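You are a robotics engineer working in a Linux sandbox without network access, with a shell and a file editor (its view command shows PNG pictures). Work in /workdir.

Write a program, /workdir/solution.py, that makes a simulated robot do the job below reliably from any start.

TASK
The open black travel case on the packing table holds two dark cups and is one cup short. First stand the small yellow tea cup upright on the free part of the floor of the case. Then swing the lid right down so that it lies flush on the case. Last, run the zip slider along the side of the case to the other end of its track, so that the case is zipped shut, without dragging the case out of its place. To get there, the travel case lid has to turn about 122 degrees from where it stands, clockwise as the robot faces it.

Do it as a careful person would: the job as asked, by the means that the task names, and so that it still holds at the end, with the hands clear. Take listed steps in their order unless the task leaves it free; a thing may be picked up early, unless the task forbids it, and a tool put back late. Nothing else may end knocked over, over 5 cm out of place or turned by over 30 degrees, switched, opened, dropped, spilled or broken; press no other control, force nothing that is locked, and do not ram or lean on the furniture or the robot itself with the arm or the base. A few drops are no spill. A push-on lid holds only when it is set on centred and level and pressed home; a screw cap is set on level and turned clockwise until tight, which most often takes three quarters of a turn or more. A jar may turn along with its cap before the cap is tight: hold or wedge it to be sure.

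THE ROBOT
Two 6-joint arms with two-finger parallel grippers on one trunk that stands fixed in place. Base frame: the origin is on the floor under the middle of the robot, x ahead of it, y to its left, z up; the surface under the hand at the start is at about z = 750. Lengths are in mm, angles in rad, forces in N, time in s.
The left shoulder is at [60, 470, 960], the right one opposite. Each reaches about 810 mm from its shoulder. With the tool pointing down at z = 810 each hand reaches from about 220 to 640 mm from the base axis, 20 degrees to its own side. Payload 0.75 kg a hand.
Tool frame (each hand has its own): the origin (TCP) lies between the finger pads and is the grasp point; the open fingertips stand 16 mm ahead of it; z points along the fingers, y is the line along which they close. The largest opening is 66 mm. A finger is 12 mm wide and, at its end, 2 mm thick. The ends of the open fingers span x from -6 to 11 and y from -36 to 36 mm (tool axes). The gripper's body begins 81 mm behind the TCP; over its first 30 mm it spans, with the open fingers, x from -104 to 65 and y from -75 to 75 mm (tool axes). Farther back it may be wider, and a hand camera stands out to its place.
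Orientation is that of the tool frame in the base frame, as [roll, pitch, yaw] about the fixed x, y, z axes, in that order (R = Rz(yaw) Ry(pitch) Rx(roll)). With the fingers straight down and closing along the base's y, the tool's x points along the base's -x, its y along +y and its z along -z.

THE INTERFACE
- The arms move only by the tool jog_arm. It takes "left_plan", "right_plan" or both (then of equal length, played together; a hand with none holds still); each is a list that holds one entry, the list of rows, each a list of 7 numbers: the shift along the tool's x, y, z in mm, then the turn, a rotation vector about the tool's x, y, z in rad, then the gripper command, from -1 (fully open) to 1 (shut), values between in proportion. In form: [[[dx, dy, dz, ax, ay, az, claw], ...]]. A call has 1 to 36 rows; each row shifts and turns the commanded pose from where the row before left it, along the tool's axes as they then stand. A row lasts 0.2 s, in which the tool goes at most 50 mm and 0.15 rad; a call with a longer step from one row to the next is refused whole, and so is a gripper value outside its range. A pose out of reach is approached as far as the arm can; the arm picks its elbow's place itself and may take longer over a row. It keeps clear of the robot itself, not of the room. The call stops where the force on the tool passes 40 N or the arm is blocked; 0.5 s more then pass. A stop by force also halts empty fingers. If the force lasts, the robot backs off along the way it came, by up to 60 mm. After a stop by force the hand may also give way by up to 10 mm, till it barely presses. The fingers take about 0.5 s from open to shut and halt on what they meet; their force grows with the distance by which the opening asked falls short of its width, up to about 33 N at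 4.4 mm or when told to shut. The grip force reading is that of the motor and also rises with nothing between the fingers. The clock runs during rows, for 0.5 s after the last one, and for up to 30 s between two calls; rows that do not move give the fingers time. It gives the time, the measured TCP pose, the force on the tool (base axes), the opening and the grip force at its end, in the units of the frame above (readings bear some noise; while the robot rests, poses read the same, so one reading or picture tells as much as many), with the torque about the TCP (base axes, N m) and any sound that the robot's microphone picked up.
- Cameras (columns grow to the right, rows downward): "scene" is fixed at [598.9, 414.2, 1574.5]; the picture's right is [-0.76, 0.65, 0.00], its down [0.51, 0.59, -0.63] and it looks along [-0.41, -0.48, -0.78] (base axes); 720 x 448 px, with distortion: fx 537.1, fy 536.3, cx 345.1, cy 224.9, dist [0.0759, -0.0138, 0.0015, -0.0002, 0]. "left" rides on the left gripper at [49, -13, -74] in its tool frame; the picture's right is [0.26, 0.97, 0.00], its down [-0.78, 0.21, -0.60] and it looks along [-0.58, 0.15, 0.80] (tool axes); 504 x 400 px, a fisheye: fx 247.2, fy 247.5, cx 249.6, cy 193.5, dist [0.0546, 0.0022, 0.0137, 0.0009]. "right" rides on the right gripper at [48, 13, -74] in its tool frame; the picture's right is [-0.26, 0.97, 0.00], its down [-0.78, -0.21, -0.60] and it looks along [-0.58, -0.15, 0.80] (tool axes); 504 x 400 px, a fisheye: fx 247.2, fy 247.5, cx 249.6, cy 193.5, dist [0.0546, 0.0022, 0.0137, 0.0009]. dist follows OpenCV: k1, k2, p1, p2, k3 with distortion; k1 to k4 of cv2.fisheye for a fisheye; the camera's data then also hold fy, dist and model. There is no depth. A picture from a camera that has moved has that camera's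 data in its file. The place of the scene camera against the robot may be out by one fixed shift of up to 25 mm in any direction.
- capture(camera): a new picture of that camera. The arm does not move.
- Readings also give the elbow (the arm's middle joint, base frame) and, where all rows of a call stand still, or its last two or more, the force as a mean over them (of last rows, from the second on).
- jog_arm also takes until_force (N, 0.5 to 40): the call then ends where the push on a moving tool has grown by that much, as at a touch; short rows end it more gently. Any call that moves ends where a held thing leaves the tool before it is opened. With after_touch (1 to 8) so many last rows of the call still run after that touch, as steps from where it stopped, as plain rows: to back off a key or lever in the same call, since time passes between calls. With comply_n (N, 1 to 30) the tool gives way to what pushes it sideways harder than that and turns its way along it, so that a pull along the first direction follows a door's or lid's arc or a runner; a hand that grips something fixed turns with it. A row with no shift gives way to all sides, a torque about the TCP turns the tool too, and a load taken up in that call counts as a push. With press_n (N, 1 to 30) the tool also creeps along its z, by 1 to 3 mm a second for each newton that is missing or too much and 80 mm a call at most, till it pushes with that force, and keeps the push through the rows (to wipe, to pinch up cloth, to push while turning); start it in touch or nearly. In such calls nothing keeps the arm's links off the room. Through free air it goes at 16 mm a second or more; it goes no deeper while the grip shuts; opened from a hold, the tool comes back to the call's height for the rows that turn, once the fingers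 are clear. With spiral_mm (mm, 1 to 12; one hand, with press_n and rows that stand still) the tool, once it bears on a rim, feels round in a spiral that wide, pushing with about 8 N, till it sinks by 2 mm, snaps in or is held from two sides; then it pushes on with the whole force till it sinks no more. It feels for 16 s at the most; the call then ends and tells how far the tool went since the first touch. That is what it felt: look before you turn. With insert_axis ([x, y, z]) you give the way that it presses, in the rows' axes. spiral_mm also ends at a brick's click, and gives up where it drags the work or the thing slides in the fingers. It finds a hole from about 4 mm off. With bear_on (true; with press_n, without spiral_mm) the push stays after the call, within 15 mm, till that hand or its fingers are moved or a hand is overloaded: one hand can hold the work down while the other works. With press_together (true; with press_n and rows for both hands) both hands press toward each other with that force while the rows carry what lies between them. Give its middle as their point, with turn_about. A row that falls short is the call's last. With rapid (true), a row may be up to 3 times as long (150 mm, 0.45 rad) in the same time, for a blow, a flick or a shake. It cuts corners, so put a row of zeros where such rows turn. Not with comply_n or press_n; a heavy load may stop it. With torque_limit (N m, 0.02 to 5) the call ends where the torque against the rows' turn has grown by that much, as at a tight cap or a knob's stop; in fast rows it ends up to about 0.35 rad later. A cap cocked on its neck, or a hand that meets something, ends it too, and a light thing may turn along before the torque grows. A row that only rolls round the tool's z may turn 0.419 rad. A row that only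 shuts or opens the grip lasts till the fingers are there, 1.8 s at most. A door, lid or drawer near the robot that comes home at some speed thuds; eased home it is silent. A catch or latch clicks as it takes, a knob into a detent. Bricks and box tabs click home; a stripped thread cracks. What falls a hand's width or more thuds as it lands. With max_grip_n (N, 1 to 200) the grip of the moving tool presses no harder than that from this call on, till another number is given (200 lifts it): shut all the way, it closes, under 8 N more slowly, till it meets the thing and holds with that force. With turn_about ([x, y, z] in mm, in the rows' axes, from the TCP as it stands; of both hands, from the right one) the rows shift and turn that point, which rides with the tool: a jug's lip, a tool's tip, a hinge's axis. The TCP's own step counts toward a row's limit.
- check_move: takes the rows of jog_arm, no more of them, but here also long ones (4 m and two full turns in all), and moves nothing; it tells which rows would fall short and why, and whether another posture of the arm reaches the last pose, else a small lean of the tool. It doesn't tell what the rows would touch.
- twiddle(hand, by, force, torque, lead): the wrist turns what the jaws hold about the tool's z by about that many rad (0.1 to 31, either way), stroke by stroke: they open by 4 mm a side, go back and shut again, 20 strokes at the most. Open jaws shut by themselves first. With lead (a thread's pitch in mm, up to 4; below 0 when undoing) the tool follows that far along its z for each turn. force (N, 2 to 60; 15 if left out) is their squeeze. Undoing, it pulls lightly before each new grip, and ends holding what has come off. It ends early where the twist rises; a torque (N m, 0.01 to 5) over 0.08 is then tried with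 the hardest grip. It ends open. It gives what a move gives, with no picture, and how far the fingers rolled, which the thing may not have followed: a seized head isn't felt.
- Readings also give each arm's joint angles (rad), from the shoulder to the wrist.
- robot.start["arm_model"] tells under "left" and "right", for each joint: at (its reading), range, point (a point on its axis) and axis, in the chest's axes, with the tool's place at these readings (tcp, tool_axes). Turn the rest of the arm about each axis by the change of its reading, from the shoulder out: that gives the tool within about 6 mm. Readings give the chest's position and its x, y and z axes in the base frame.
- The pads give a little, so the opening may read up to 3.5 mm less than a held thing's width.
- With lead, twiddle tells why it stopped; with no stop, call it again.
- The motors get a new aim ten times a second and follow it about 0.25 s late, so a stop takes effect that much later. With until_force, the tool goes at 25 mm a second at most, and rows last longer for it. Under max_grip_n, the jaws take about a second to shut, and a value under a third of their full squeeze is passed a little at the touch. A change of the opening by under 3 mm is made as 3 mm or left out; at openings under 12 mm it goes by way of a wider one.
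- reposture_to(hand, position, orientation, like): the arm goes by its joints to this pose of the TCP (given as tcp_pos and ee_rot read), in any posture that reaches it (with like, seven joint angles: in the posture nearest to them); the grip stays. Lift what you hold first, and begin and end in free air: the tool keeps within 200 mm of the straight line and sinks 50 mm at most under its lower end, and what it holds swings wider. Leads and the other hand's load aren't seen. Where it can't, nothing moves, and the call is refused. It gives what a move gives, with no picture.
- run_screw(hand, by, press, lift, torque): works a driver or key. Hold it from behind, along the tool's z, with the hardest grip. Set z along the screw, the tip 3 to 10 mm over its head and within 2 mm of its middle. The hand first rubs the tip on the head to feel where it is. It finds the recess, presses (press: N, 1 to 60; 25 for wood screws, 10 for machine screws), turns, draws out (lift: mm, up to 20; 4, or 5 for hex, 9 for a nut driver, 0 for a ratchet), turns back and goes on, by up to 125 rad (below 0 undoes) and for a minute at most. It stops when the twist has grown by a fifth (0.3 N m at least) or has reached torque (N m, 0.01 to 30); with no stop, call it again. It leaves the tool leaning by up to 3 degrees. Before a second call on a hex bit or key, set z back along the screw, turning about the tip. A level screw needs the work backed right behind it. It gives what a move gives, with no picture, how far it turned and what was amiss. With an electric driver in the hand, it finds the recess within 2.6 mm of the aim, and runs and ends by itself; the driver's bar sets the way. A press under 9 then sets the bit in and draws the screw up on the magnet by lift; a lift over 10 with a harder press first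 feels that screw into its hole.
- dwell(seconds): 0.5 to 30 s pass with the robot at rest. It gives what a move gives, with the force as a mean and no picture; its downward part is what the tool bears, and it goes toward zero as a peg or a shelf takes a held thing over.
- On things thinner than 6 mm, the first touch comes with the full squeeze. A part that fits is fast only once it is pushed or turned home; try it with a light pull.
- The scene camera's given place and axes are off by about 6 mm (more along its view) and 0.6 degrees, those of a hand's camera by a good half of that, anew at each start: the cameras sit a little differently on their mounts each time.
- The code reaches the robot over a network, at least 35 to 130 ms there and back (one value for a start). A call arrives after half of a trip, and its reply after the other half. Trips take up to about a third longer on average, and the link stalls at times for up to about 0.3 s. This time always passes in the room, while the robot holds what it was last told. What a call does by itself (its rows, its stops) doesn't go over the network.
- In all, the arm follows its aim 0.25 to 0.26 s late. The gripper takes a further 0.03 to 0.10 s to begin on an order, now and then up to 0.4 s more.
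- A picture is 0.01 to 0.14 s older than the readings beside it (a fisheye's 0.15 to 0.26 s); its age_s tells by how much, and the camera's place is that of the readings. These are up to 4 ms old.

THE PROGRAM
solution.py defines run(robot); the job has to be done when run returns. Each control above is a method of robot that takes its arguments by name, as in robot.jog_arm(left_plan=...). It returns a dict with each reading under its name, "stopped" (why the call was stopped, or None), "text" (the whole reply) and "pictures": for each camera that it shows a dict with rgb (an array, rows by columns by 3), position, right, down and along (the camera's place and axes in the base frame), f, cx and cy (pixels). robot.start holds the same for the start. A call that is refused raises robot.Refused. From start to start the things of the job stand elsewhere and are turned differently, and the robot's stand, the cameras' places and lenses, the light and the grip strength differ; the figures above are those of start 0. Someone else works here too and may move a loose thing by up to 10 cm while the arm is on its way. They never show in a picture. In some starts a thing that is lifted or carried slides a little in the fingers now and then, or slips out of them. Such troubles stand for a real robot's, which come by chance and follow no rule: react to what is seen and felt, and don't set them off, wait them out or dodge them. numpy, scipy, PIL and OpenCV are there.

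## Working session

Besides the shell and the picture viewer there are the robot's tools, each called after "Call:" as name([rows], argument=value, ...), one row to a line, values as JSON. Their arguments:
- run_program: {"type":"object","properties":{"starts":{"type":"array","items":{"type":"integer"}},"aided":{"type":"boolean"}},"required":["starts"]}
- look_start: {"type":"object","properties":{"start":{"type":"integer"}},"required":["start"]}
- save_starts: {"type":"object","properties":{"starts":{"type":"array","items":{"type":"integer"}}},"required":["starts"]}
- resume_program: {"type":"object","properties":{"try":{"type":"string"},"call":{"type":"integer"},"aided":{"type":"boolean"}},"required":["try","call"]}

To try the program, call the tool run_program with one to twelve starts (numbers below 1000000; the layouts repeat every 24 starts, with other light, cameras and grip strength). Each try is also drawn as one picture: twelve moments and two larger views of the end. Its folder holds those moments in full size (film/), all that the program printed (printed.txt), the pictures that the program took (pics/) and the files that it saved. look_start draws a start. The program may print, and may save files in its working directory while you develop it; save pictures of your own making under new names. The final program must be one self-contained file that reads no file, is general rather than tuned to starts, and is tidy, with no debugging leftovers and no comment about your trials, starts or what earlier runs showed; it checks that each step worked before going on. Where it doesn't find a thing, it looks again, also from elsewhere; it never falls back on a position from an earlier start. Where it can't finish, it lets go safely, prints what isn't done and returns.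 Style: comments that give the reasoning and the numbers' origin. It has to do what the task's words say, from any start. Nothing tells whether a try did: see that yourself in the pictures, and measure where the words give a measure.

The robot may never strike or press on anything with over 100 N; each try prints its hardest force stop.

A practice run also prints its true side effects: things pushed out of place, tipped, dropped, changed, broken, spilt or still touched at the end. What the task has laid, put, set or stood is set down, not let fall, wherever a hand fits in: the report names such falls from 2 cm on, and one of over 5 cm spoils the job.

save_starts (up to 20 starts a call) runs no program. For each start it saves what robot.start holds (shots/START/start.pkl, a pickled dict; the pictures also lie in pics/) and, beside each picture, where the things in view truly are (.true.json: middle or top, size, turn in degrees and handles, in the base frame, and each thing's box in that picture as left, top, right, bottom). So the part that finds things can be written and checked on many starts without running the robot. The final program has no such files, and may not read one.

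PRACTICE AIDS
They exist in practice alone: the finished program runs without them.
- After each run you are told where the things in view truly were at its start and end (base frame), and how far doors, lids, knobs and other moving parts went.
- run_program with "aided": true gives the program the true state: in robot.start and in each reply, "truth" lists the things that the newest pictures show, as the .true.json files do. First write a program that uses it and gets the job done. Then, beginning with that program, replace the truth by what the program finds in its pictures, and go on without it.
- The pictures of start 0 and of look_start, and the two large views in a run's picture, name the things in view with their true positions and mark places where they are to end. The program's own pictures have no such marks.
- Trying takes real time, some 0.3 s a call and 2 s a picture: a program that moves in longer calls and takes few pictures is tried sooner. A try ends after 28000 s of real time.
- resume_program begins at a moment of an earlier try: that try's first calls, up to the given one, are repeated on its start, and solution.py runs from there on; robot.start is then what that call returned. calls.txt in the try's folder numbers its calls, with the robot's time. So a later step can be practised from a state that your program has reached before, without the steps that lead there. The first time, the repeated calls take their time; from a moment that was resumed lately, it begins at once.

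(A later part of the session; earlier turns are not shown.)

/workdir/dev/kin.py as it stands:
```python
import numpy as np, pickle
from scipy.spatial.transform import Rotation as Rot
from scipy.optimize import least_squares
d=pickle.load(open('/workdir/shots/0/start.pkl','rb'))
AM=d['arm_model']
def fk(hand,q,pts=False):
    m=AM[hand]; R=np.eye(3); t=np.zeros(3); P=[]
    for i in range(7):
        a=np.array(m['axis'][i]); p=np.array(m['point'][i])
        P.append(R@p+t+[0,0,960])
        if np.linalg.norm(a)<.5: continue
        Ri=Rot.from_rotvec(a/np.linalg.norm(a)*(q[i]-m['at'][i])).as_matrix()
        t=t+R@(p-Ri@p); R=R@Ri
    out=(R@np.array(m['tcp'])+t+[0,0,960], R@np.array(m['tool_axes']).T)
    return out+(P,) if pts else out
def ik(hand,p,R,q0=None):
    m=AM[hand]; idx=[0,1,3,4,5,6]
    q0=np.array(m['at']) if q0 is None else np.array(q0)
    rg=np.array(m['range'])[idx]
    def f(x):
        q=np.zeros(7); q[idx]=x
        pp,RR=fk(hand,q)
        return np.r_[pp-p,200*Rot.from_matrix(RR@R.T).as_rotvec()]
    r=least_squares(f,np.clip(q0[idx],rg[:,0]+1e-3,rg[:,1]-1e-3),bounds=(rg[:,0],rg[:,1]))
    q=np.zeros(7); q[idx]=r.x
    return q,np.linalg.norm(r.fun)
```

```bash
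cd /workdir && cat dev/casefit.py && cat solution.py | tail -80 && ls runs pics | head -120
```

```text
import sys; sys.path.insert(0,'dev')
from vis import *
np.set_printoptions(precision=1,suppress=True,linewidth=200)
BZ=[0,4,10,20,32,40,46]; LZ=[0,6,14,26,36,42,46]
m0=np.array([3.5, 89.5,107.5, 30,18,10,4,1,0,0, 0,0,1,5,14,28,55, 0,0,0.])
ms=np.array([.3, .3,.3, 6,5,4,3,2,1,1, 1,1,2,3,5,8,15, 2,1,1.])
def shells(m,th,N=96):
    base=np.vstack([ring(m[1]-d,m[2]-d,m[0],z,N) for z,d in zip(BZ,m[3:10])])
    lid=np.vstack([ring(m[1]-d,m[2]-d,m[0],z*(1+m[17]/46),N) for z,d in zip(LZ,m[10:17])])
    lid=(lid+[0,-107.5+m[18],m[19]])@Rot.from_euler('x',-th,degrees=True).as_matrix().T+[0,107.5,47]
    return base,lid
def outline(S,cam,p,R,step=6):
    """hull edges -> samples (i,j,t)"""
    ax=unit(S.mean(0)-p); e1=unit(np.cross(ax,[1,.1,.2])); e2=np.cross(ax,e1); V=S-p; z=np.maximum(V@ax,1)
    q=np.c_[V@e1/z,V@e2/z].astype(np.float32); idx=cv2.convexHull(q,returnPoints=False)[:,0]; nx=np.roll(idx,-1)
    ln=np.r_[0,np.cumsum(np.linalg.norm(S[idx]-S[nx],axis=1))]; s=np.arange(0,ln[-1],step); k=np.searchsorted(ln,s,'right')-1
    return idx[k],nx[k],((s-ln[k])/(ln[k+1]-ln[k]))[:,None]
obs=[]
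for s in [1,4,10]:
    F=sorted(glob.glob(f'runs/005_start{s}/snap*.pkl')); mounts={h:calib([pickle.load(open(f,'rb')) for f in F if f'_f{h}' in f][:3],h) for h in ('left','right')}
    print(s,[mounts[h][0] for h in mounts])
    c={1:[400,100,750],4:[450,50,750],10:[350,50,750]}[s]
    for f in F:
        k=int(f.split('snap_')[1][:2]); h=f.split('_')[-1][:-4]
        if h not in mounts or k>43 or k in(16,18): continue
        d=pickle.load(open(f,'rb')); cam=Cam(d['pictures'][h]); p,R=toolpose(d,h)
        T={t['name']:t for t in d['truth'] if 'centre' in t}
        if 'travel case' in T: c=np.array(T['travel case']['centre'])-[0,0,23]
        th=125 if k<35 else 3.9
        obs.append(dict(cam=cam,p=p-c,R=R,mount=mounts[h],th=th,mask=finger_mask(cam,mounts[h],d[h+'_opening']),name=f'{s} {k} {h}',q=d[h+'_joint angles']))
def campose(o,x):
    R=Rot.from_rotvec(x[3:]).as_matrix()@o['R']; return o['p']+x[:3]+R@o['mount'][0],R@o['mount'][1]
def edges(o,m,x,L):
    cam=o['cam']; p,R=campose(o,x); SS=shells(m,o['th']); I=[];J=[];T=[];UV=[];NN=[]; off=0
    outs=[outline(S,cam,p,R) for S in SS]; uvs=[cam.proj(S[i]*(1-t)+S[j]*t,p,R) for S,(i,j,t) in zip(SS,outs)]
    for k,(S,(i,j,t),uv) in enumerate(zip(SS,outs,uvs)):
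        tg=unit(np.roll(uv,-1,0)-np.roll(uv,1,0)); n=np.c_[-tg[:,1],tg[:,0]]; n*=np.sign(((uv-uv.mean(0))*n).sum())
        mask=o['mask'].copy(); cv2.fillPoly(mask,[np.round(uvs[1-k]).astype(np.int32)],1)
        ok=(uv>4).all(1)&(uv<[499,395]).all(1)&(sample(mask.astype(np.float32),uv+3*n)<.1)&(sample(o['mask'].astype(np.float32),uv)<.1)
        I.append(i[ok]+off);J.append(j[ok]+off);T.append(t[ok]);UV.append(uv[ok]);NN.append(n[ok]); off+=len(S)
    I,J,T,UV,NN=map(np.concatenate,(I,J,T,UV,NN))
    if L==0: return UV,NN
    c,st=find_edges(cam.gray,UV,NN,L); ok=st>.5
    return I[ok],J[ok],T[ok],(UV+c[:,None]*NN)[ok],NN[ok]
m=m0.copy(); X=np.zeros((len(obs),6))
for it,L in enumerate([25,20,12,8,5,3,3,3]):
    E=[edges(o,m,x,L) for o,x in zip(obs,X)]; cache={}
    def res(i,m,x):
        key=(m.tobytes(),obs[i]['th'])
        if key not in cache: cache[key]=np.vstack(shells(m,obs[i]['th']))
        S=cache[key]; I,J,T,e,n=E[i]
        return ((obs[i]['cam'].proj(S[I]*(1-T)+S[J]*T,*campose(obs[i],x))-e)*n).sum(1)/(.4+L/6)
    m,X,rr=bundle(res,len(obs),range(len(obs)),m,X,m0,ms if it>1 else ms*1e-7,np.array([6,6,6,.06,.06,.06]),iters=3)
    print(L,np.round(m,2).tolist(),np.median(np.abs(np.concatenate(rr)))*(.4+L/6))
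ims=[]
for o,x,r in zip(obs,X,rr):
    print(o['name'],o['p'],'dp',x[:3],'dR base',np.degrees(x[3:]),'tool',o['R'].T@np.degrees(x[3:]),len(r),round(np.median(np.abs(r))*.9,2))
    im=o['cam'].rgb[:,:,::-1].copy(); im[o['mask']>0]=im[o['mask']>0]*.7+[60,0,0]
    for u in edges(o,m,x,0)[0]: cv2.circle(im,tuple(np.round(u).astype(int)),1,(0,0,255),-1)
    ims.append(im)
cv2.imwrite('pics/o.png',np.vstack([np.hstack(ims[i:i+4]) for i in range(0,20,4)]))
import numpy as np, pickle, time
from scipy.spatial.transform import Rotation as Rot
def unit(v):
    v=np.asarray(v,float); return v/np.linalg.norm(v)
def aim(az,lean,roll=0):
    """fingers lean from straight down by lean (deg) toward azimuth az; camera looks toward az"""
    R0=np.diag([-1.,1,-1])
    return Rot.from_euler('z',az,degrees=True).as_matrix()@Rot.from_euler('y',-lean,degrees=True).as_matrix()@R0@Rot.from_euler('z',roll,degrees=True).as_matrix()
class B:
    def __init__(s,robot):
        s.r=robot; s.last=robot.start; s.claw={'left':-1,'right':-1}; s.log=[]; s.n=0
        s.cmd={h:s.pose(h) for h in s.claw}
    def pose(s,h):
        return np.array(s.last[h+'_tcp_pos'],float), Rot.from_euler('xyz',s.last[h+'_ee_rot']).as_matrix()
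    def show(s,h,tag=''):
        L=s.last
        print(tag,h,'t',L['clock'],L[h+'_tcp_pos'],'cmd-meas',np.round(s.cmd[h][0]-s.pose(h)[0],1),'F',L[h+'_force'],'T',L[h+'_wrist_torque'],'open',L[h+'_opening'],L[h+'_finger_force'],'stopped',L['stopped'],[l for l in L['text'].split('\n') if not l.startswith(('left','right','clock','chest'))])
    def rows(s,h,p,R,step=40,turn=.12,claw=None):
        p0,R0=s.cmd[h]; rv=Rot.from_matrix(R0.T@R).as_rotvec()
        n=int(max(1,np.ceil(np.linalg.norm(p-p0)/step),np.ceil(np.linalg.norm(rv)/turn)))
        if claw is not None: s.claw[h]=claw
        out=[]
        for i in range(n):
            Ri=R0@Rot.from_rotvec(rv*i/n).as_matrix()
            out.append([*map(float,Ri.T@(p-p0)/n),*map(float,rv/n),float(s.claw[h])])
        s.cmd[h]=(p,R)
        return out
    def go(s,h,p,R=None,step=40,turn=.12,claw=None,tag='',**kw):
        p=np.array(p,float)
        if R is None: R=s.cmd[h][1]
        rows=s.rows(h,p,R,step,turn,claw)
        for i in range(0,len(rows),36):
            s.last=s.r.jog_arm(**{h+'_plan':[rows[i:i+36]]},**kw)
            if s.last['stopped']: 
                s.show(h,'STOP'); print(s.last['text']); s.cmd[h]=s.pose(h); break
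        s.show(h,tag)
        return s.last
    def snap(s,cam,name=None,wait=True):
        if wait and cam!='scene': s.last=s.r.dwell(seconds=.5)
        r=s.r.capture(camera=cam)
        d={k:v for k,v in r.items()}
        for k,v in s.last.items():
            if k not in d: d[k]=v
        s.n+=1
        pickle.dump(d,open(f'snap_{s.n:02d}_{name or cam}.pkl','wb'))
        return r
def things(r):
    t=r['truth']
    if isinstance(t,dict): t=t.get('things',t)
    return t
def get(r,name,f=lambda t:True):
    for t in things(r):
        if t['name']==name and f(t): return t
def settle(b,h,p,R=None,tol=1.5,n=4,tag=''):
    p=np.array(p,float)
    for i in range(n):
        e=p-b.pose(h)[0]
        if np.linalg.norm(e)<tol: break
        b.go(h,b.cmd[h][0]+e,R,step=10,tag=tag)
def state(b):
    r=b.snap('scene'); s=get(r,'zip slider'); c=get(r,'travel case',lambda t:'centre' in t); l=get(r,'travel case lid')
    print('   STATE lid',l and l['now'],'slider',s and (s['now'],s['centre']),'case',c and (c['centre'],c['yaw'],c['tilt']))
def run(robot):
    b=B(robot); rng=np.random.default_rng(1); log=[]
    def go(h,p,R,**k):
        b.go(h,p,R,**k); log.append((h,b.cmd[h],{k:v for k,v in b.last.items() if k not in('pictures','truth','text')}))
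    for h in b.cmd: log.append((h,b.cmd[h],{k:v for k,v in b.last.items() if k not in('pictures','truth','text')}))
    go('left',[280,450,1080],aim(-30,0))
    for p,az,l in [([300,-250,900],40,20),([430,-100,900],50,25),([420,30,930],55,25)]:
        for i in range(9):
            go('right',p+rng.uniform(-25,25,3),aim(az+rng.uniform(-8,8),l+rng.uniform(-6,6)),step=[8,20,40][i%3])
    go('right',[280,-400,1080],aim(30,0))
    for p,az,l in [([400,300,1060],-60,10),([250,50,1000],0,10),([250,50,890],0,20)]:
        for i in range(9):
            go('left',p+rng.uniform(-25,25,3),aim(az+rng.uniform(-8,8),l+rng.uniform(-6,6)),step=[8,20,40][i%3])
    pickle.dump((robot.start['arm_model'],log),open('log.pkl','wb'))
pics:
c.png
m.png
m1.png
m2.png
m3.png
o.png
scenes0.png
scenes1.png
scenes2.png
scenes3.png

runs:
003_start0
004_start3
005_start1
005_start10
005_start4
006_start1
007_start1
008_start1
009_start1
010_start1
011_start1
012_start1
013_start1
014_start1
015_start2
015_start5
015_start7
015_start9
```

```bash
cd /workdir && cat > dev/sag.py <<'EOF'
import sys; sys.path.insert(0,'dev')
from kin import *
import kin
np.set_printoptions(precision=1,suppress=True,linewidth=200)
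out=[]
for s in (2,5,7,9):
    am,log=pickle.load(open(f'runs/015_start{s}/log.pkl','rb'))
    kin.AM=am
    prev={}
    for h,(p,R),L in log:
        qm=np.array(L[h+'_joint angles'])
        pm=np.array(L[h+'_tcp_pos']); Rm=Rot.from_euler('xyz',L[h+'_ee_rot']).as_matrix()
        pf,Rf=fk(h,qm)
        q1,e1=ik(h,pm,Rm,qm)
        qc,e=ik(h,p,R,qm)
        if h in prev:
            out.append((s,h,q1,qc,prev[h][0],prev[h][1],pm,p))
            if s==2: print(h,pm,'fk err',pf-pm,'e',round(e,2),'dq mrad',(qc-q1)[[0,1,3,4,5,6]]*1000,'move',(q1-prev[h][0])[[0,1,3,4,5,6]]*1000)
        else: print(s,h,'first',qm,pf-pm)
        prev[h]=(q1,qc)
pickle.dump(out,open('dev/sag.pkl','wb'))
print(am)
EOF
python3 dev/sag.py
```

```text
2 left first [ 0.7 -0.1  0.   1.4 -0.   1.8  0.7] [-0.2  0.1  0.6]
2 right first [1.1 0.6 0.  0.6 0.  2.  1.1] [ 0.   0.  -0.3]
left [ 282.5  448.1 1078.2] fk err [-0.4 -0.3 -0. ] e 0.0 dq mrad [ -2.2 -16.7   6.4  -6.   -2.3  -7.7] move [ -567.   -381.8   541.      7.3  -154.5 -1083.1]
right [ 299.3 -226.1  879.3] fk err [-0.3 -0.1  0. ] e 0.0 dq mrad [ -1.9 -11.7   4.4 -11.1  -3.7   3. ] move [ -302.4  -619.9  1734.2    35.2 -1425.6 -1146.2]
right [ 295.  -235.   889.7] fk err [-0.5 -0.1 -0.3] e 0.0 dq mrad [  8.2 -11.   -9.1 -19.8  12.2  21.4] move [  6.6 -26.1 -25.8 -47.4 109.1 149.5]
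right [ 310.9 -247.1  888.6] fk err [-0.  -0.4 -0.3] e 0.0 dq mrad [  0.4  -9.7   1.9 -17.4  -4.1  15.6] move [ -82.9  -12.4   31.6   67.8  -73.  -201.2]
right [ 299.  -265.9  893.5] fk err [-0.   0.2  0.3] e 0.0 dq mrad [  4.4 -12.    6.1 -19.3   6.2  15.2] move [ 12.2 -77.8  66.8 -89.3   8.6 246. ]
right [ 311.3 -259.   896.8] fk err [-0.2 -0.3  0.1] e 0.0 dq mrad [ -0.1 -10.5   2.5 -25.   -1.8  23. ] move [ -78.1  -18.2   48.6  241.1 -155.3 -490.3]
right [ 310.9 -247.6  892.6] fk err [ 0.2 -0.2  0.4] e 0.0 dq mrad [  9.6  15.2  -4.6 -43.8   6.3  42.4] move [ 114.1   23.4    0.4 -333.3  -55.4  617.7]
right [ 298.4 -269.3  900.1] fk err [-0.2 -0.3  0.1] e 0.0 dq mrad [ -0.2 -13.4  -8.6 -13.6  10.1  10.4] move [ -84.8  -57.3   -5.3  209.4  158.5 -425.2]
right [ 318.8 -272.1  903.4] fk err [ 0.1 -0.1 -0.1] e 0.0 dq mrad [  4.   14.1 -10.9 -25.6  10.   30.9] move [ -35.7   78.5 -118.9  -38.4  128.    74.6]
right [ 308.8 -232.1  902.5] fk err [0.1 0.  0. ] e 0.0 dq mrad [ 12.1 -10.2   4.  -30.    5.1  30.7] move [ 160.2   -1.7   44.9 -156.9 -181.7  345.3]
right [427.7 -98.3 915.8] fk err [-0.5  0.1 -0.2] e 0.0 dq mrad [ -1.8  12.3 -12.1 -16.2  11.7  11.2] move [  -5.8  456.  -636.7  117.6   74.5 -244.4]
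right [436.4 -84.6 889.1] fk err [-0.4  0.1 -0. ] e 0.0 dq mrad [ -2.1  15.1 -12.6 -11.9   8.1   5.9] move [ -20.9  144.  -180.   104.7  177.3 -263.2]
right [408.3 -81.7 908.1] fk err [-0.2  0.5  0.1] e 0.0 dq mrad [  0.3 -22.7   6.2  -7.4  -5.5   6.6] move [ 42.2 -90.6  88.4   0.2 -24.7  19.4]
right [ 416.9 -122.9  898.1] fk err [ 0.1  0.  -0.6] e 0.0 dq mrad [  0.1 -21.6   3.9 -23.6  -2.8  18.7] move [ -84.9  -82.7  196.3  102.3 -181.9 -127.4]
right [ 417.3 -115.9  901.2] fk err [-0.2  0.2  0. ] e 0.0 dq mrad [  3.1  -7.2  -6.5 -14.8  -1.   13.2] move [  7.4  -0.5   0.3  22.6 -28.3 -33.3]
right [ 411.7 -101.4  922.8] fk err [-0.3  0.  -0.3] e 0.0 dq mrad [  5.4  11.1  -9.6 -24.4   8.1  20.7] move [  60.5   -0.  -101.4 -174.2  134.9  299.2]
right [406.8 -90.6 921.2] fk err [-0.7  0.1 -0.5] e 0.0 dq mrad [ 1.7 -3.5  7.1 -7.3 -6.9  3.4] move [   2.6   -0.3   23.4   90.8  -62.2 -171.3]
right [ 433.4 -112.3  916.8] fk err [ 0.4 -0.5  0.1] e 0.0 dq mrad [ -2.1  14.5 -11.1 -20.9  -2.   15.7] move [-45.4  14.8  -9.3 -93.4  -9.  182.6]
right [407.5 -84.3 888.7] fk err [-0.2  0.2  0. ] e 0.0 dq mrad [  4.9  17.5 -13.3 -21.4  11.7  18.4] move [ 80.9  84.3 -61.8 -35.9  70.   64.5]
right [430.1  13.1 930.1] fk err [ 0.3 -0.3  0.3] e 0.0 dq mrad [  4.9  10.5  -2.7 -12.1  -0.1  12.5] move [  95.   273.2 -622.6  -57.7  371.6  133.2]
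right [416.5   9.1 922.7] fk err [-0.2  0.1 -0.6] e 0.0 dq mrad [  2.3 -28.2  10.9  -2.  -14.2   0.6] move [   4.5  -80.6  184.2   33.4 -164.  -105. ]
right [424.6  25.5 953.2] fk err [ 0.4 -0.2  0.9] e 0.0 dq mrad [ -1.7  17.  -15.   -5.    2.4   3. ] move [  -8.3   14.7 -112.4   52.5   45.8 -104.8]
right [411.9  31.6 919.1] fk err [-0.3 -0.2 -0. ] e 0.0 dq mrad [ 1.1 11.9 -9.2 -3.2  5.5  0.8] move [ 15.6  95.7 -89.   21.2 112.  -86.3]
right [406.7   9.7 902.6] fk err [0.1 0.1 0.7] e 0.0 dq mrad [  0.7 -35.6  19.2 -12.3 -18.1  14.4] move [ -14.1 -102.9  255.7    9.2 -207.3   25.1]
right [400.5  22.7 930.4] fk err [-0.1  0.1  0.5] e 0.0 dq mrad [  1.7  14.7 -13.5  -7.3   7.4   8.2] move [  32.8    2.8 -103.3  -49.3  105.2   92.5]
right [423.4  46.2 945.2] fk err [ 0.   0.1 -0.2] e 0.0 dq mrad [  1.9  17.3 -21.6  -8.4  15.1   6.8] move [   2.5  135.  -291.2  -41.1  155.4  102.5]
right [410.8  11.7 900.6] fk err [ 0.  -0.1  0.4] e 0.0 dq mrad [ -2.  -30.3  11.8 -10.2 -10.5   9.3] move [ -16.1  -76.9  271.8   -0.  -126.8    3.9]
right [407.6  30.8 934.4] fk err [-0.4 -0.2 -0.3] e 0.0 dq mrad [  0.8 -25.2  -6.8  -7.1 -13.1   3.4] move [   4.3  -28.3  -41.6   68.7  -12.2 -152.5]
right [ 286.  -399.3 1077.8] fk err [-0.   0.1 -0.1] e 0.0 dq mrad [ 22.5 -16.9   5.7 -21.   14.3  25.3] move [ -662.8 -1044.8   813.2   -38.    678.4  -130. ]
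left [ 409.7  307.9 1082.2] fk err [-0.   0.1 -0. ] e 0.0 dq mrad [ 2.3 10.2 -7.1  3.6 -8.6 -8.8] move [ 291.7  433.  -426.2   89.9 -157.4 -174.5]
left [ 381.2  300.2 1040.2] fk err [ 0.3 -0.1  0.2] e 0.0 dq mrad [  3.4 -18.3   4.1   2.4  -3.4  -3.6] move [  39.4  -56.9  205.8   19.8 -124.5 -135.2]
left [ 411.1  291.8 1074. ] fk err [-0.   0.  -0.3] e 0.0 dq mrad [  2.9  17.1 -20.2  -3.2   9.4   6.7] move [  15.3  117.1 -257.5  -55.8  164.2  131.3]
left [ 421.8  295.2 1056. ] fk err [-0.1  0.1  0.2] e 0.0 dq mrad [ 2.6 10.5  6.6 -7.7 -8.7  8.7] move [-16.9  24.9  28.4  -4.  -54.7  66.9]
left [ 413.5  283.8 1047.3] fk err [ 0.1 -0.4  0.1] e 0.0 dq mrad [ -0.9 -23.7   7.4   3.1  -9.   -4.5] move [ -16.3  -55.5  111.5  105.5 -123.8 -197.1]
left [ 397.6  321.4 1061. ] fk err [-0.   0.4  0.3] e 0.0 dq mrad [  1.3 -17.9   2.8  -8.2   6.4   7.5] move [-53.3 -85.3  48.6 -45.9  60.9  79.3]
left [ 390.9  297.4 1071.1] fk err [-0.1 -0.4  0.4] e 0.0 dq mrad [  3.5 -21.3  -7.2   7.   -9.4  -6.5] move [ 32.5  -9.  -14.   65.6  -7.8 -93.6]
left [ 411.   296.5 1068.5] fk err [-0.3 -0.2 -0.1] e 0.0 dq mrad [  9.2  12.5 -11.2  -5.9   0.8  11.7] move [  24.    95.1 -115.1  -83.3   65.5   71.4]
left [ 400.8  277.2 1063.7] fk err [-0.1  0.2  0.1] e 0.0 dq mrad [ 4.7  3.2  9.1 -1.6 -8.2 10.2] move [ 77.5  -0.5  14.6 -42.8 -16.1 239.4]
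left [264.2  49.8 986.5] fk err [-0.3 -0.   0.2] e 0.0 dq mrad [ 2.9  7.  -7.7  6.8  1.5  3.5] move [ 664.3  345.4 -226.2 -131.4  -19.9 1709.3]
left [242.   73.1 976.1] fk err [0.1 0.2 0.1] e 0.0 dq mrad [  3.1 -35.5  11.5  -1.6  -6.1   1.9] move [  75.9  -99.3  195.1 -116.7  -87.1   93.1]
left [264.8  57.8 993.3] fk err [-0.4 -0.2  0.1] e 0.0 dq mrad [-6.   5.8 -9.1 14.4  4.  -8.8] move [ -80.7   68.4 -169.9  108.6   88.5 -135.1]
left [247.4  45.3 997.1] fk err [-0.3 -0.   0.5] e 0.0 dq mrad [-1.  -2.  -2.9  5.7 -5.2 -8.6] move [  55.7    0.9  -12.2  -24.7   -4.3 -112.5]
left [ 253.9   44.7 1003.3] fk err [-0.1  0.1  0. ] e 0.0 dq mrad [ -0.2 -19.   -8.8   5.    4.5   0.1] move [  44.3   -0.9   -3.4 -135.9   -0.5  180.8]
left [262.6  54.  990.2] fk err [0.2 0.3 0. ] e 0.0 dq mrad [-4.6 -6.2 11.3 13.1 -7.9 -9.6] move [-73.3   2.5  25.5 115.6 -15.9 -25. ]
left [229.6  70.9 990.6] fk err [-0.1  0.1 -0.2] e 0.0 dq mrad [ -3.9 -33.8   9.5   8.9  -6.5  -4.9] move [ 80.2 -87.1 133.8 -56.4 -22.2  85.6]
left [253.3  27.5 984.3] fk err [ 0.5  0.1 -0.5] e 0.0 dq mrad [ -8.8   6.8 -12.5  12.4   5.6 -10.5] move [ -14.9  147.1 -199.7   -8.9   10.6  -46.3]
left [232.7  70.8 971.8] fk err [-0.1  0.1 -0.2] e 0.0 dq mrad [ -9.3 -31.    7.5  16.3  -5.5 -13.9] move [ -25.8 -124.8  223.2   83.9  -51.6  -73.5]
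left [263.9  38.6 876.4] fk err [ 0.  -0.5  0.1] e 0.0 dq mrad [ 3.9  5.9  6.2  4.6 -6.5 -4.6] move [  22.9  165.   104.1 -197.2 -373.9   35.7]
left [236.3  51.8 876.9] fk err [ 0.6 -0.1  0.3] e 0.0 dq mrad [  3.6 -28.2   7.    1.2   3.    0. ] move [ 126.1   -2.5   44.4 -195.5  105.6  457.7]
left [263.6  62.4 889.8] fk err [-0.  -0.2  0.2] e 0.0 dq mrad [ -6.9 -32.9 -12.1  19.8   5.4 -13.9] move [-141.5  -20.3  -61.8  217.3   39.3 -274.9]
left [234.2  43.1 873.2] fk err [-0.1 -0.3  0.1] e 0.0 dq mrad [ 4.   4.5  3.9  7.6 -4.8 -4.2] move [  90.8   12.9   50.3  -63.3 -103.8   63.5]
left [240.   42.1 870.1] fk err [-0.1  0.6 -0.2] e 0.0 dq mrad [ 3.8  5.6 -9.7  4.9  3.2 -0.8] move [ 21.3  21.3  -4.4 -93.8   8.2 105. ]
left [254.8  29.7 886.6] fk err [ 0.1  0.1 -0.2] e 0.0 dq mrad [ -7.2  10.5 -21.5  24.2  10.1 -17.8] move [ -59.9   20.2 -117.7  120.2   66.6 -164.7]
left [246.3  26.2 871. ] fk err [-0.1 -0.3 -0. ] e 0.0 dq mrad [  1.5   0.1   5.7   6.2  -8.3 -13.9] move [ 31.1   1.4  64.6 -54.7 -94.4 -31.2]
left [249.2  70.7 868.3] fk err [-0.2 -0.5  0.7] e 0.0 dq mrad [ -0.9 -36.8  11.1   7.8 -11.7  -6.1] move [  -1.7 -114.2  224.9 -127.8 -101.    38.7]
left [230.7  33.3 912.5] fk err [ 0.1  0.2 -0.3] e 0.0 dq mrad [  0.6   9.4 -21.6  20.1  13.2  -3.4] move [  33.8   49.7 -270.5  149.1  258.3   66.9]
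5 left first [0.9 0.2 0.  1.1 0.  1.9 0.9] [-0.3 -0.   0.1]
5 right first [1.1 0.4 0.  0.8 0.  1.9 1.1] [-0.1  0.2 -0.3]
7 left first [ 0.7 -0.   0.   1.5  0.   1.7  0.7] [-0.1  0.3  0.4]
7 right first [ 0.  -0.3  0.   1.6 -0.   1.9 -0. ] [-0.1  0.3 -0. ]
9 left first [1.  0.2 0.  1.2 0.  1.8 1. ] [ 0.4 -0.1 -0. ]
9 right first [1.1 0.4 0.  0.9 0.  1.9 1.1] [ 0.1 -0.1 -0.2]
{'left': {'at': [1.04057, 0.15638, 0.0, 1.23779, -0.00052, 1.75842, 1.03865], 'range': [[-3.05433, 3.05433], [-1.81514, 1.22173], [0.0, 0.0], [0.03491, 3.10669], [-3.05433, 3.05433], [-1.8326, 2.19911], [-3.05433, 3.05433]], 'point': [[60.0, 470.0, -48.0], [60.0, 470.0, 0.0], [60.0, 470.0, 0.0], [113.4, 378.9, 287.1], [212.9, 209.1, 322.2], [262.7, 124.1, 339.8], [262.2, 125.2, 235.0]], 'axis': [[0.0, 0.0, -1.0], [0.8627, 0.5057, 0.0], [0.0, 0.0, 0.0], [0.8627, 0.5057, 0.0], [-0.4978, 0.8493, -0.1757], [0.8627, 0.5058, 0.0006], [0.005, -0.0097, 0.9999]], 'slides': [False, False, False, False, False, False, False], 'tcp': [261.8, 126.1, 140.0], 'tool_axes': [[-1.0, 0.001, 0.0043], [0.0011, 1.0, 0.0097], [-0.0043, 0.0097, -0.9999]]}, 'right': {'at': [1.05994, 0.36233, 0.0, 0.94126, 0.00087, 1.8511, 1.05872], 'range': [[-3.05433, 3.05433], [-1.81514, 1.22173], [0.0, 0.0], [0.03491, 3.10669], [-3.05433, 3.05433], [-1.8326, 2.19911], [-3.05433, 3.05433]], 'point': [[60.0, -470.0, -48.1], [60.0, -470.0, 0.0], [60.0, -470.0, 0.0], [139.2, -328.7, 259.4], [233.5, -160.4, 312.2], [280.7, -76.2, 338.6], [279.9, -77.4, 233.9]], 'axis': [[0.0, 0.0, 1.0], [-0.8723, 0.4889, 0.0], [0.0, 0.0, 0.0], [-0.8723, 0.4889, 0.0], [0.4716, 0.8414, 0.264], [-0.8725, 0.4887, 0.0008], [-0.0072, -0.0111, -0.9999]], 'slides': [False, False, False, False, False, False, False], 'tcp': [279.3, -78.5, 138.9], 'tool_axes': [[-1.0, -0.0006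, 0.0064], [-0.0007, 0.9999, -0.0111], [-0.0064, -0.0111, -0.9999]]}}
```

```bash
cd /workdir && cat > dev/sag2.py <<'EOF'
import sys; sys.path.insert(0,'dev')
from kin import *
np.set_printoptions(precision=1,suppress=True,linewidth=200)
out=pickle.load(open('dev/sag.pkl','rb'))
idx=[0,1,3,4,5,6]
def jac(h,q,off):
    p,R=fk(h,q); J=[]
    for j in idx:
        d=np.zeros(7); d[j]=1e-5; p2,R2=fk(h,q+d); J.append(np.r_[(p2+R2@off-p-R@off),Rot.from_matrix(R2@R.T).as_rotvec()]/1e-5)
    return np.array(J).T
for h in ('left','right'):
    O=[o for o in out if o[1]==h]
    Q=np.array([o[2][idx] for o in O]); QC=np.array([o[3][idx] for o in O]); QP=np.array([o[4][idx] for o in O])
    J=np.array([jac(h,o[2],np.zeros(3)) for o in O]); Jw=np.array([jac(h,o[2],np.array([0,0,-100])) for o in O]); Jx=np.array([jac(h,o[2],np.array([-100,0,0])) for o in O])
    D=(QC-Q)*1000; pred=np.zeros_like(D)
    for j in range(6):
        sg=np.tanh((Q[:,j]-QP[:,j])/.004)
        for name,A in [('f',np.c_[sg,np.ones(len(O))]),('f+g',np.c_[sg,np.ones(len(O)),Jw[:,2,j]/100,(Jx-J)[:,2,j]/100]),('f+g+q',np.c_[sg,np.ones(len(O)),Jw[:,2,j]/100,(Jx-J)[:,2,j]/100,sg*np.abs(Jw[:,2,j])/100,Q[:,j]])]:
            c=np.linalg.lstsq(A,D[:,j],rcond=1e-3)[0]; print(h,j,name,c,'rms',round((D[:,j]-A@c).std(),1),'of',round(D[:,j].std(),1))
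        pred[:,j]=A@c
    e=np.einsum('nij,nj->ni',J,(D-pred)/1000); e0=np.einsum('nij,nj->ni',J,D/1000)
    print('pos rms',e[:,:3].std(0),'before',np.sqrt((e0[:,:3]**2).mean(0)),'rot deg',np.degrees(e[:,3:].std(0)),np.degrees(np.sqrt((e0[:,3:]**2).mean(0))))
EOF
python3 dev/sag2.py
```

```text
left 0 f [3.4 0.2] rms 5.0 of 5.9
left 0 f+g [ 3.4  0.2  0.  -0. ] rms 5.0 of 5.9
left 0 f+g+q [ 3.9  8.8  0.   0.   0.  -9.3] rms 3.0 of 5.9
left 1 f [16.6 -8.2] rms 7.7 of 16.9
left 1 f+g [ 17.3  -9.1   1.  -11.1] rms 6.9 of 16.9
left 1 f+g+q [ -4.7 -69.3 -15.7  -7.9   5.2 -40.1] rms 6.4 of 16.9
left 2 f [ 9.8 -3.6] rms 5.2 of 11.0
left 2 f+g [ 9.9 -2.7  0.1  1.1] rms 5.2 of 11.0
left 2 f+g+q [ 12.6 -12.3  -2.1   2.4  -0.9   2.2] rms 5.2 of 11.0
left 3 f [3.1 3.5] rms 8.7 of 9.2
left 3 f+g [ 4.4 -0.1 -7.9 -8.8] rms 5.1 of 9.2
left 3 f+g+q [ -0.6  -0.8  59.  -10.7  32.4 -54.6] rms 4.4 of 9.2
left 4 f [5.8 1.1] rms 5.0 of 7.5
left 4 f+g [ 6.  -0.1 30.9 -7.2] rms 4.8 of 7.5
left 4 f+g+q [  5.4 -17.    7.7   2.9   5.4  15. ] rms 4.5 of 7.5
left 5 f [ 4.7 -2.4] rms 7.5 of 8.8
left 5 f+g [   5.6   -1.5    0.1 -308.8] rms 6.0 of 8.8
left 5 f+g+q [  5.5   1.7   0.  -75.2   0.   -5.8] rms 4.1 of 8.8
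pos rms [1.  1.1 2.5] before [2.  2.1 6.7] rot deg [0.4 0.2 0.2] [0.8 0.6 0.3]
right 0 f [2.5 1.7] rms 4.0 of 4.6
right 0 f+g [ 2.5  1.7 -0.  -0. ] rms 4.0 of 4.6
right 0 f+g+q [  3.5  16.4  -0.    0.   -0.  -18.5] rms 3.2 of 4.6
right 1 f [17.4 -4.7] rms 10.1 of 18.7
right 1 f+g [ 19.   -6.3   3.6 -19.2] rms 9.1 of 18.7
right 1 f+g+q [  0.8 -47.  -10.  -10.5   4.  -43.6] rms 7.9 of 18.7
right 2 f [10.9 -2. ] rms 5.4 of 11.8
right 2 f+g [ 11.4 -44.7  -5.8 -27.4] rms 5.3 of 11.8
right 2 f+g+q [-8.1 20.3  5.6 -5.8  6.4 -5.7] rms 5.0 of 11.8
right 3 f [ 4.  -4.1] rms 12.0 of 12.6
right 3 f+g [   5.4   -3.3 -136.5   40.9] rms 11.8 of 12.6
right 3 f+g+q [   3.1   -3.  -297.9   49.6  136.9   26.8] rms 11.7 of 12.6
right 4 f [5.9 1.3] rms 5.4 of 8.0
right 4 f+g [ 5.9 34.9 19.2 29.3] rms 5.2 of 8.0
right 4 f+g+q [10.  25.6 16.4 13.8 -9.5 -7.7] rms 5.0 of 8.0
right 5 f [4.1 5.6] rms 10.9 of 11.7
right 5 f+g [    4.3     2.9     1.6 -1281.2] rms 6.4 of 11.7
right 5 f+g+q [    3.2     3.8     1.7 -1309.2     1.4    11.9] rms 6.2 of 11.7
pos rms [1.4 1.4 3.5] before [2.2 2.1 8.8] rot deg [0.6 0.4 0.4] [0.9 0.6 0.3]
```

```bash
cd /workdir && ls shots/0/pics && python3 -c "
import json
d=json.load(open('shots/0/pics/'+[f for f in __import__('os').listdir('shots/0/pics') if 'scene' in f and 'true' in f][0]))
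for t in (d['things'] if isinstance(d,dict) else d): print(t)
"; cat runs/014_start1/printed.txt | cut -c1-260 | grep STATE; ls runs/014_start1
```

```text
000_left.json
000_left.png
000_left.true.json
000_right.json
000_right.png
000_right.true.json
000_scene.json
000_scene.png
000_scene.true.json
{'name': 'tea cup', 'centre': [307.0, -224.0, 767.0], 'size': [60.0, 60.0, 34.0], 'yaw': 27.0, 'tilt': 0, 'foot_top_z': [750.0, 784.0], 'box': [224, 198, 255, 227]}
{'name': 'travel case', 'top': [400.0, 50.0, 755.0], 'size': [120.0, 150.0], 'yaw': 1.0}
{'name': 'travel case lid', 'centre': [399.0, 245.0, 868.0], 'handles': [[400.0, 288.0, 967.0]], 'moves': 'turns', 'axis': [-1.0, 0.0, 0.0], 'pivot': [400.0, 158.0, 797.0], 'now': 125.0, 'shut_open': [0.0, 125.0], 'box': [290, 345, 430, 455]}
{'name': 'zip slider', 'centre': [301.0, 5.0, 798.0], 'handles': [[292.0, 5.0, 797.0]], 'moves': 'slides', 'axis': [0.0, -1.0, 0.0], 'now': 95.0, 'shut_open': [0.0, 95.0], 'box': [308, 272, 322, 284]}
{'name': 'tea cup', 'centre': [368.0, 90.0, 771.0], 'size': [54.0, 54.0, 31.0], 'yaw': 1.0, 'tilt': 0, 'foot_top_z': [755.0, 786.0], 'box': [298, 324, 331, 358]}
{'name': 'travel case', 'centre': [400.0, 50.0, 773.0], 'size': [179.0, 215.0, 46.0], 'yaw': 0.0, 'tilt': 0, 'foot_top_z': [750.0, 796.0], 'box': [213, 270, 354, 409]}
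{'name': 'tea cup', 'centre': [432.0, 85.0, 771.0], 'size': [54.0, 54.0, 31.0], 'yaw': 1.0, 'tilt': 0, 'foot_top_z': [755.0, 786.0], 'box': [263, 346, 298, 381]}
{'name': 'pressed tea button', 'centre': [530.0, -175.0, 761.0], 'size': [25.0, 25.0, 14.0], 'yaw': -90.0, 'tilt': 0, 'foot_top_z': [754.0, 768.0], 'box': [142, 290, 157, 304]}
{'name': 'tea dish', 'centre': [530.0, -190.0, 759.0], 'size': [104.0, 104.0, 18.0], 'yaw': -90.0, 'tilt': 0, 'foot_top_z': [750.0, 768.0], 'box': [112, 264, 175, 315]}
{'name': 'pressed tea button', 'centre': [530.0, -205.0, 761.0], 'size': [25.0, 25.0, 14.0], 'yaw': -90.0, 'tilt': 0, 'foot_top_z': [754.0, 768.0], 'box': [134, 279, 149, 292]}
   STATE lid 3.9 slider (94.3, [301.0, 53.0, 798.0]) case ([400.0, 98.0, 773.0], 0.0, 0)
   STATE lid 3.9 slider (94.3, [301.0, 54.0, 798.0]) case ([400.0, 99.0, 773.0], 0.0, 0)
   STATE lid 3.9 slider (83.4, [301.0, 66.0, 798.0]) case ([400.0, 99.0, 773.0], 0.0, 0)
   STATE lid 3.9 slider (73.9, [301.0, 76.0, 798.0]) case ([400.0, 99.0, 773.0], 0.0, 0)
   STATE lid 3.9 slider (63.9, [301.0, 86.0, 798.0]) case ([400.0, 99.0, 773.0], 0.0, 0)
   STATE lid 3.8 slider (52.7, [301.0, 97.0, 798.0]) case ([400.0, 99.0, 773.0], 0.0, 0)
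   STATE lid 4.3 slider (41.5, [301.0, 108.0, 798.0]) case ([400.0, 99.0, 773.0], 0.0, 0)
   STATE lid 4.8 slider (31.2, [300.0, 119.0, 796.0]) case ([399.0, 99.0, 776.0], -1.0, 3)
   STATE lid 5.5 slider (18.9, [301.0, 132.0, 796.0]) case ([401.0, 100.0, 776.0], -1.0, 3)
   STATE lid 3.5 slider (5.8, [301.0, 146.0, 796.0]) case ([401.0, 100.0, 776.0], -1.0, 3)
   STATE lid 3.5 slider (-0.0, [302.0, 152.0, 796.0]) case ([401.0, 100.0, 776.0], -1.0, 3)
   STATE lid 3.8 slider (-0.0, [301.0, 157.0, 798.0]) case ([400.0, 106.0, 773.0], 0.0, 0)
   STATE lid 3.8 slider (-0.0, [301.0, 157.0, 798.0]) case ([400.0, 106.0, 773.0], 0.0, 0)
   STATE lid 3.8 slider (-0.0, [301.0, 157.0, 798.0]) case ([400.0, 106.0, 773.0], 0.0, 0)
calls.txt
film
film.png
pics
printed.txt
snap_01_scene.pkl
snap_02_scene.pkl
snap_03_left.pkl
snap_04_left.pkl
snap_05_left.pkl
snap_06_scene.pkl
snap_07_scene.pkl
snap_08_scene.pkl
snap_09_scene.pkl
snap_10_scene.pkl
snap_11_left.pkl
snap_12_scene.pkl
snap_13_scene.pkl
snap_14_scene.pkl
snap_15_left.pkl
snap_16_scene.pkl
snap_17_scene.pkl
snap_18_scene.pkl
snap_19_left.pkl
snap_20_scene.pkl
snap_21_scene.pkl
snap_22_left.pkl
snap_23_scene.pkl
solution.py
```

View /workdir/pics/scenes0.png

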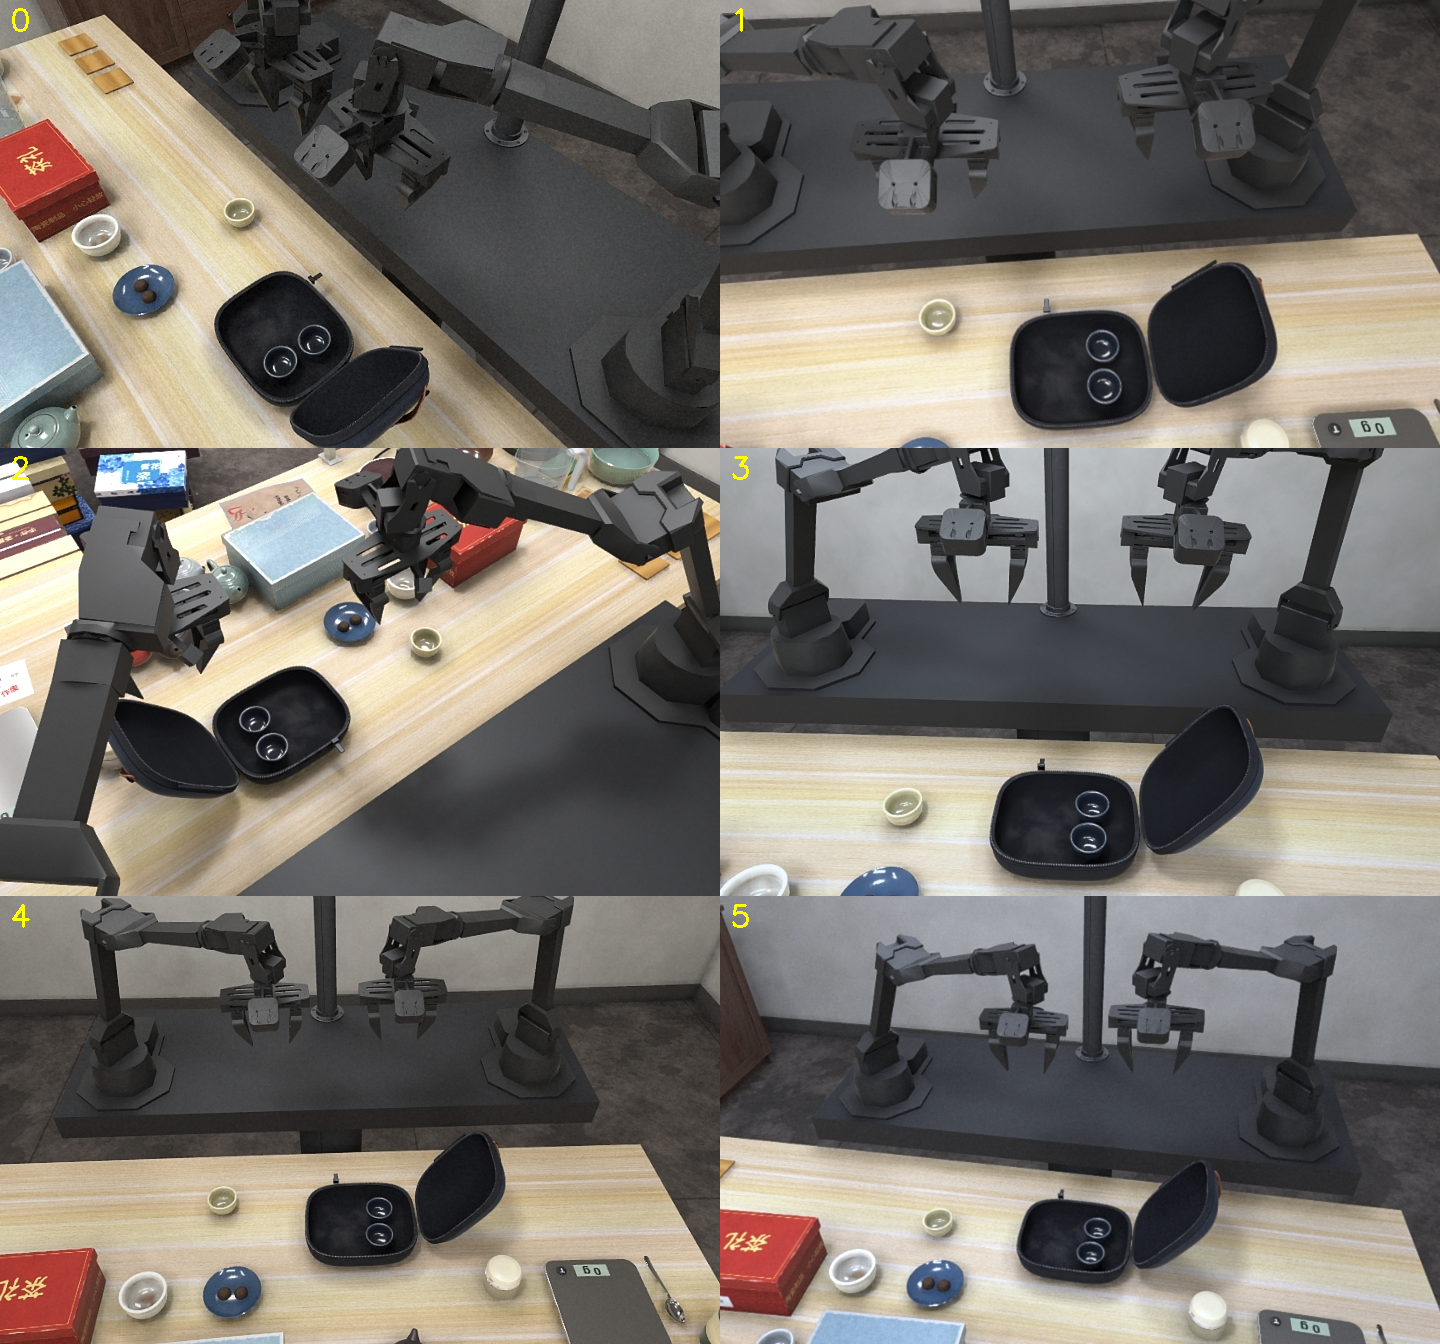

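```bash
cd /workdir && ls runs/005_start1/*.pkl | sed 's/.*snap_//' | tr '\n' ' '; cat dev/mont.py; cat > /tmp/a.py <<'EOF'
import pickle,cv2,numpy as np,glob
rows=[]
for s in (1,4,10):
    r=[]
    for k in (14,17,19,20):
        d=pickle.load(open(glob.glob(f'runs/005_start{s}/snap_{k}_*')[0],'rb')); 
        im=d['pictures']['right']['rgb'][:,:,::-1]; r.append(im); print(s,k,d['right_tcp_pos'],d['right_ee_rot'],[t['centre'] for t in d['truth'] if t['name']=='tea cup' and t['size'][0]==60])
    rows.append(np.hstack(r))
cv2.imwrite('pics/m.png',np.vstack(rows))
EOF
python3 /tmp/a.py
```

```text
01_fleft.pkl 02_fright.pkl 03_fleft.pkl 04_fright.pkl 05_fleft.pkl 06_fright.pkl 07_fleft.pkl 08_fright.pkl 09_fleft.pkl 10_fright.pkl 11_fleft.pkl 12_fright.pkl 13_scene.pkl 14_right.pkl 15_scene.pkl 16_right.pkl 17_scene.pkl 18_right.pkl 19_scene.pkl 20_right.pkl 21_right.pkl 22_right.pkl 23_right.pkl 24_right.pkl 25_right.pkl 26_left.pkl 27_left.pkl 28_left.pkl 29_left.pkl 30_left.pkl 31_left.pkl 32_left.pkl 33_scene.pkl 34_scene.pkl 35_scene.pkl 36_scene.pkl 37_left.pkl 38_left.pkl 39_left.pkl 40_left.pkl 41_left.pkl 42_right.pkl 43_right.pkl 44_scene.pkl 45_scene.pkl 46_scene.pkl 47_scene.pkl 48_scene.pkl 49_scene.pkl 50_right.pkl import sys,cv2,numpy as np
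# usage: mont.py out cols scale files...
out,cols,sc=sys.argv[1],int(sys.argv[2]),float(sys.argv[3])
ims=[]
for f in sys.argv[4:]:
    im=cv2.imread(f); im=cv2.resize(im,None,fx=sc,fy=sc,interpolation=cv2.INTER_CUBIC if sc>1 else cv2.INTER_AREA)
    cv2.putText(im,'/'.join(f.split('/')[-3::2]),(5,18),0,.55,(0,255,255),1); ims.append(im)
h=max(i.shape[0] for i in ims); w=max(i.shape[1] for i in ims)
ims=[cv2.copyMakeBorder(i,0,h-i.shape[0],0,w-i.shape[1],0) for i in ims]
while len(ims)%cols: ims.append(np.zeros_like(ims[0]))
cv2.imwrite(out,np.vstack([np.hstack(ims[i:i+cols]) for i in range(0,len(ims),cols)]))
1 14 [262.7, -170.2, 920.6] [3.14, 0.185, -2.169] [[292.0, -127.0, 767.0]]Traceback (most recent call last):
  File "/tmp/a.py", line 7, in <module>
    im=d['pictures']['right']['rgb'][:,:,::-1]; r.append(im); print(s,k,d['right_tcp_pos'],d['right_ee_rot'],[t['centre'] for t in d['truth'] if t['name']=='tea cup' and t['size'][0]==60])
       ~~~~~~~~~~~~~^^^^^^^^^
KeyError: 'right'
```

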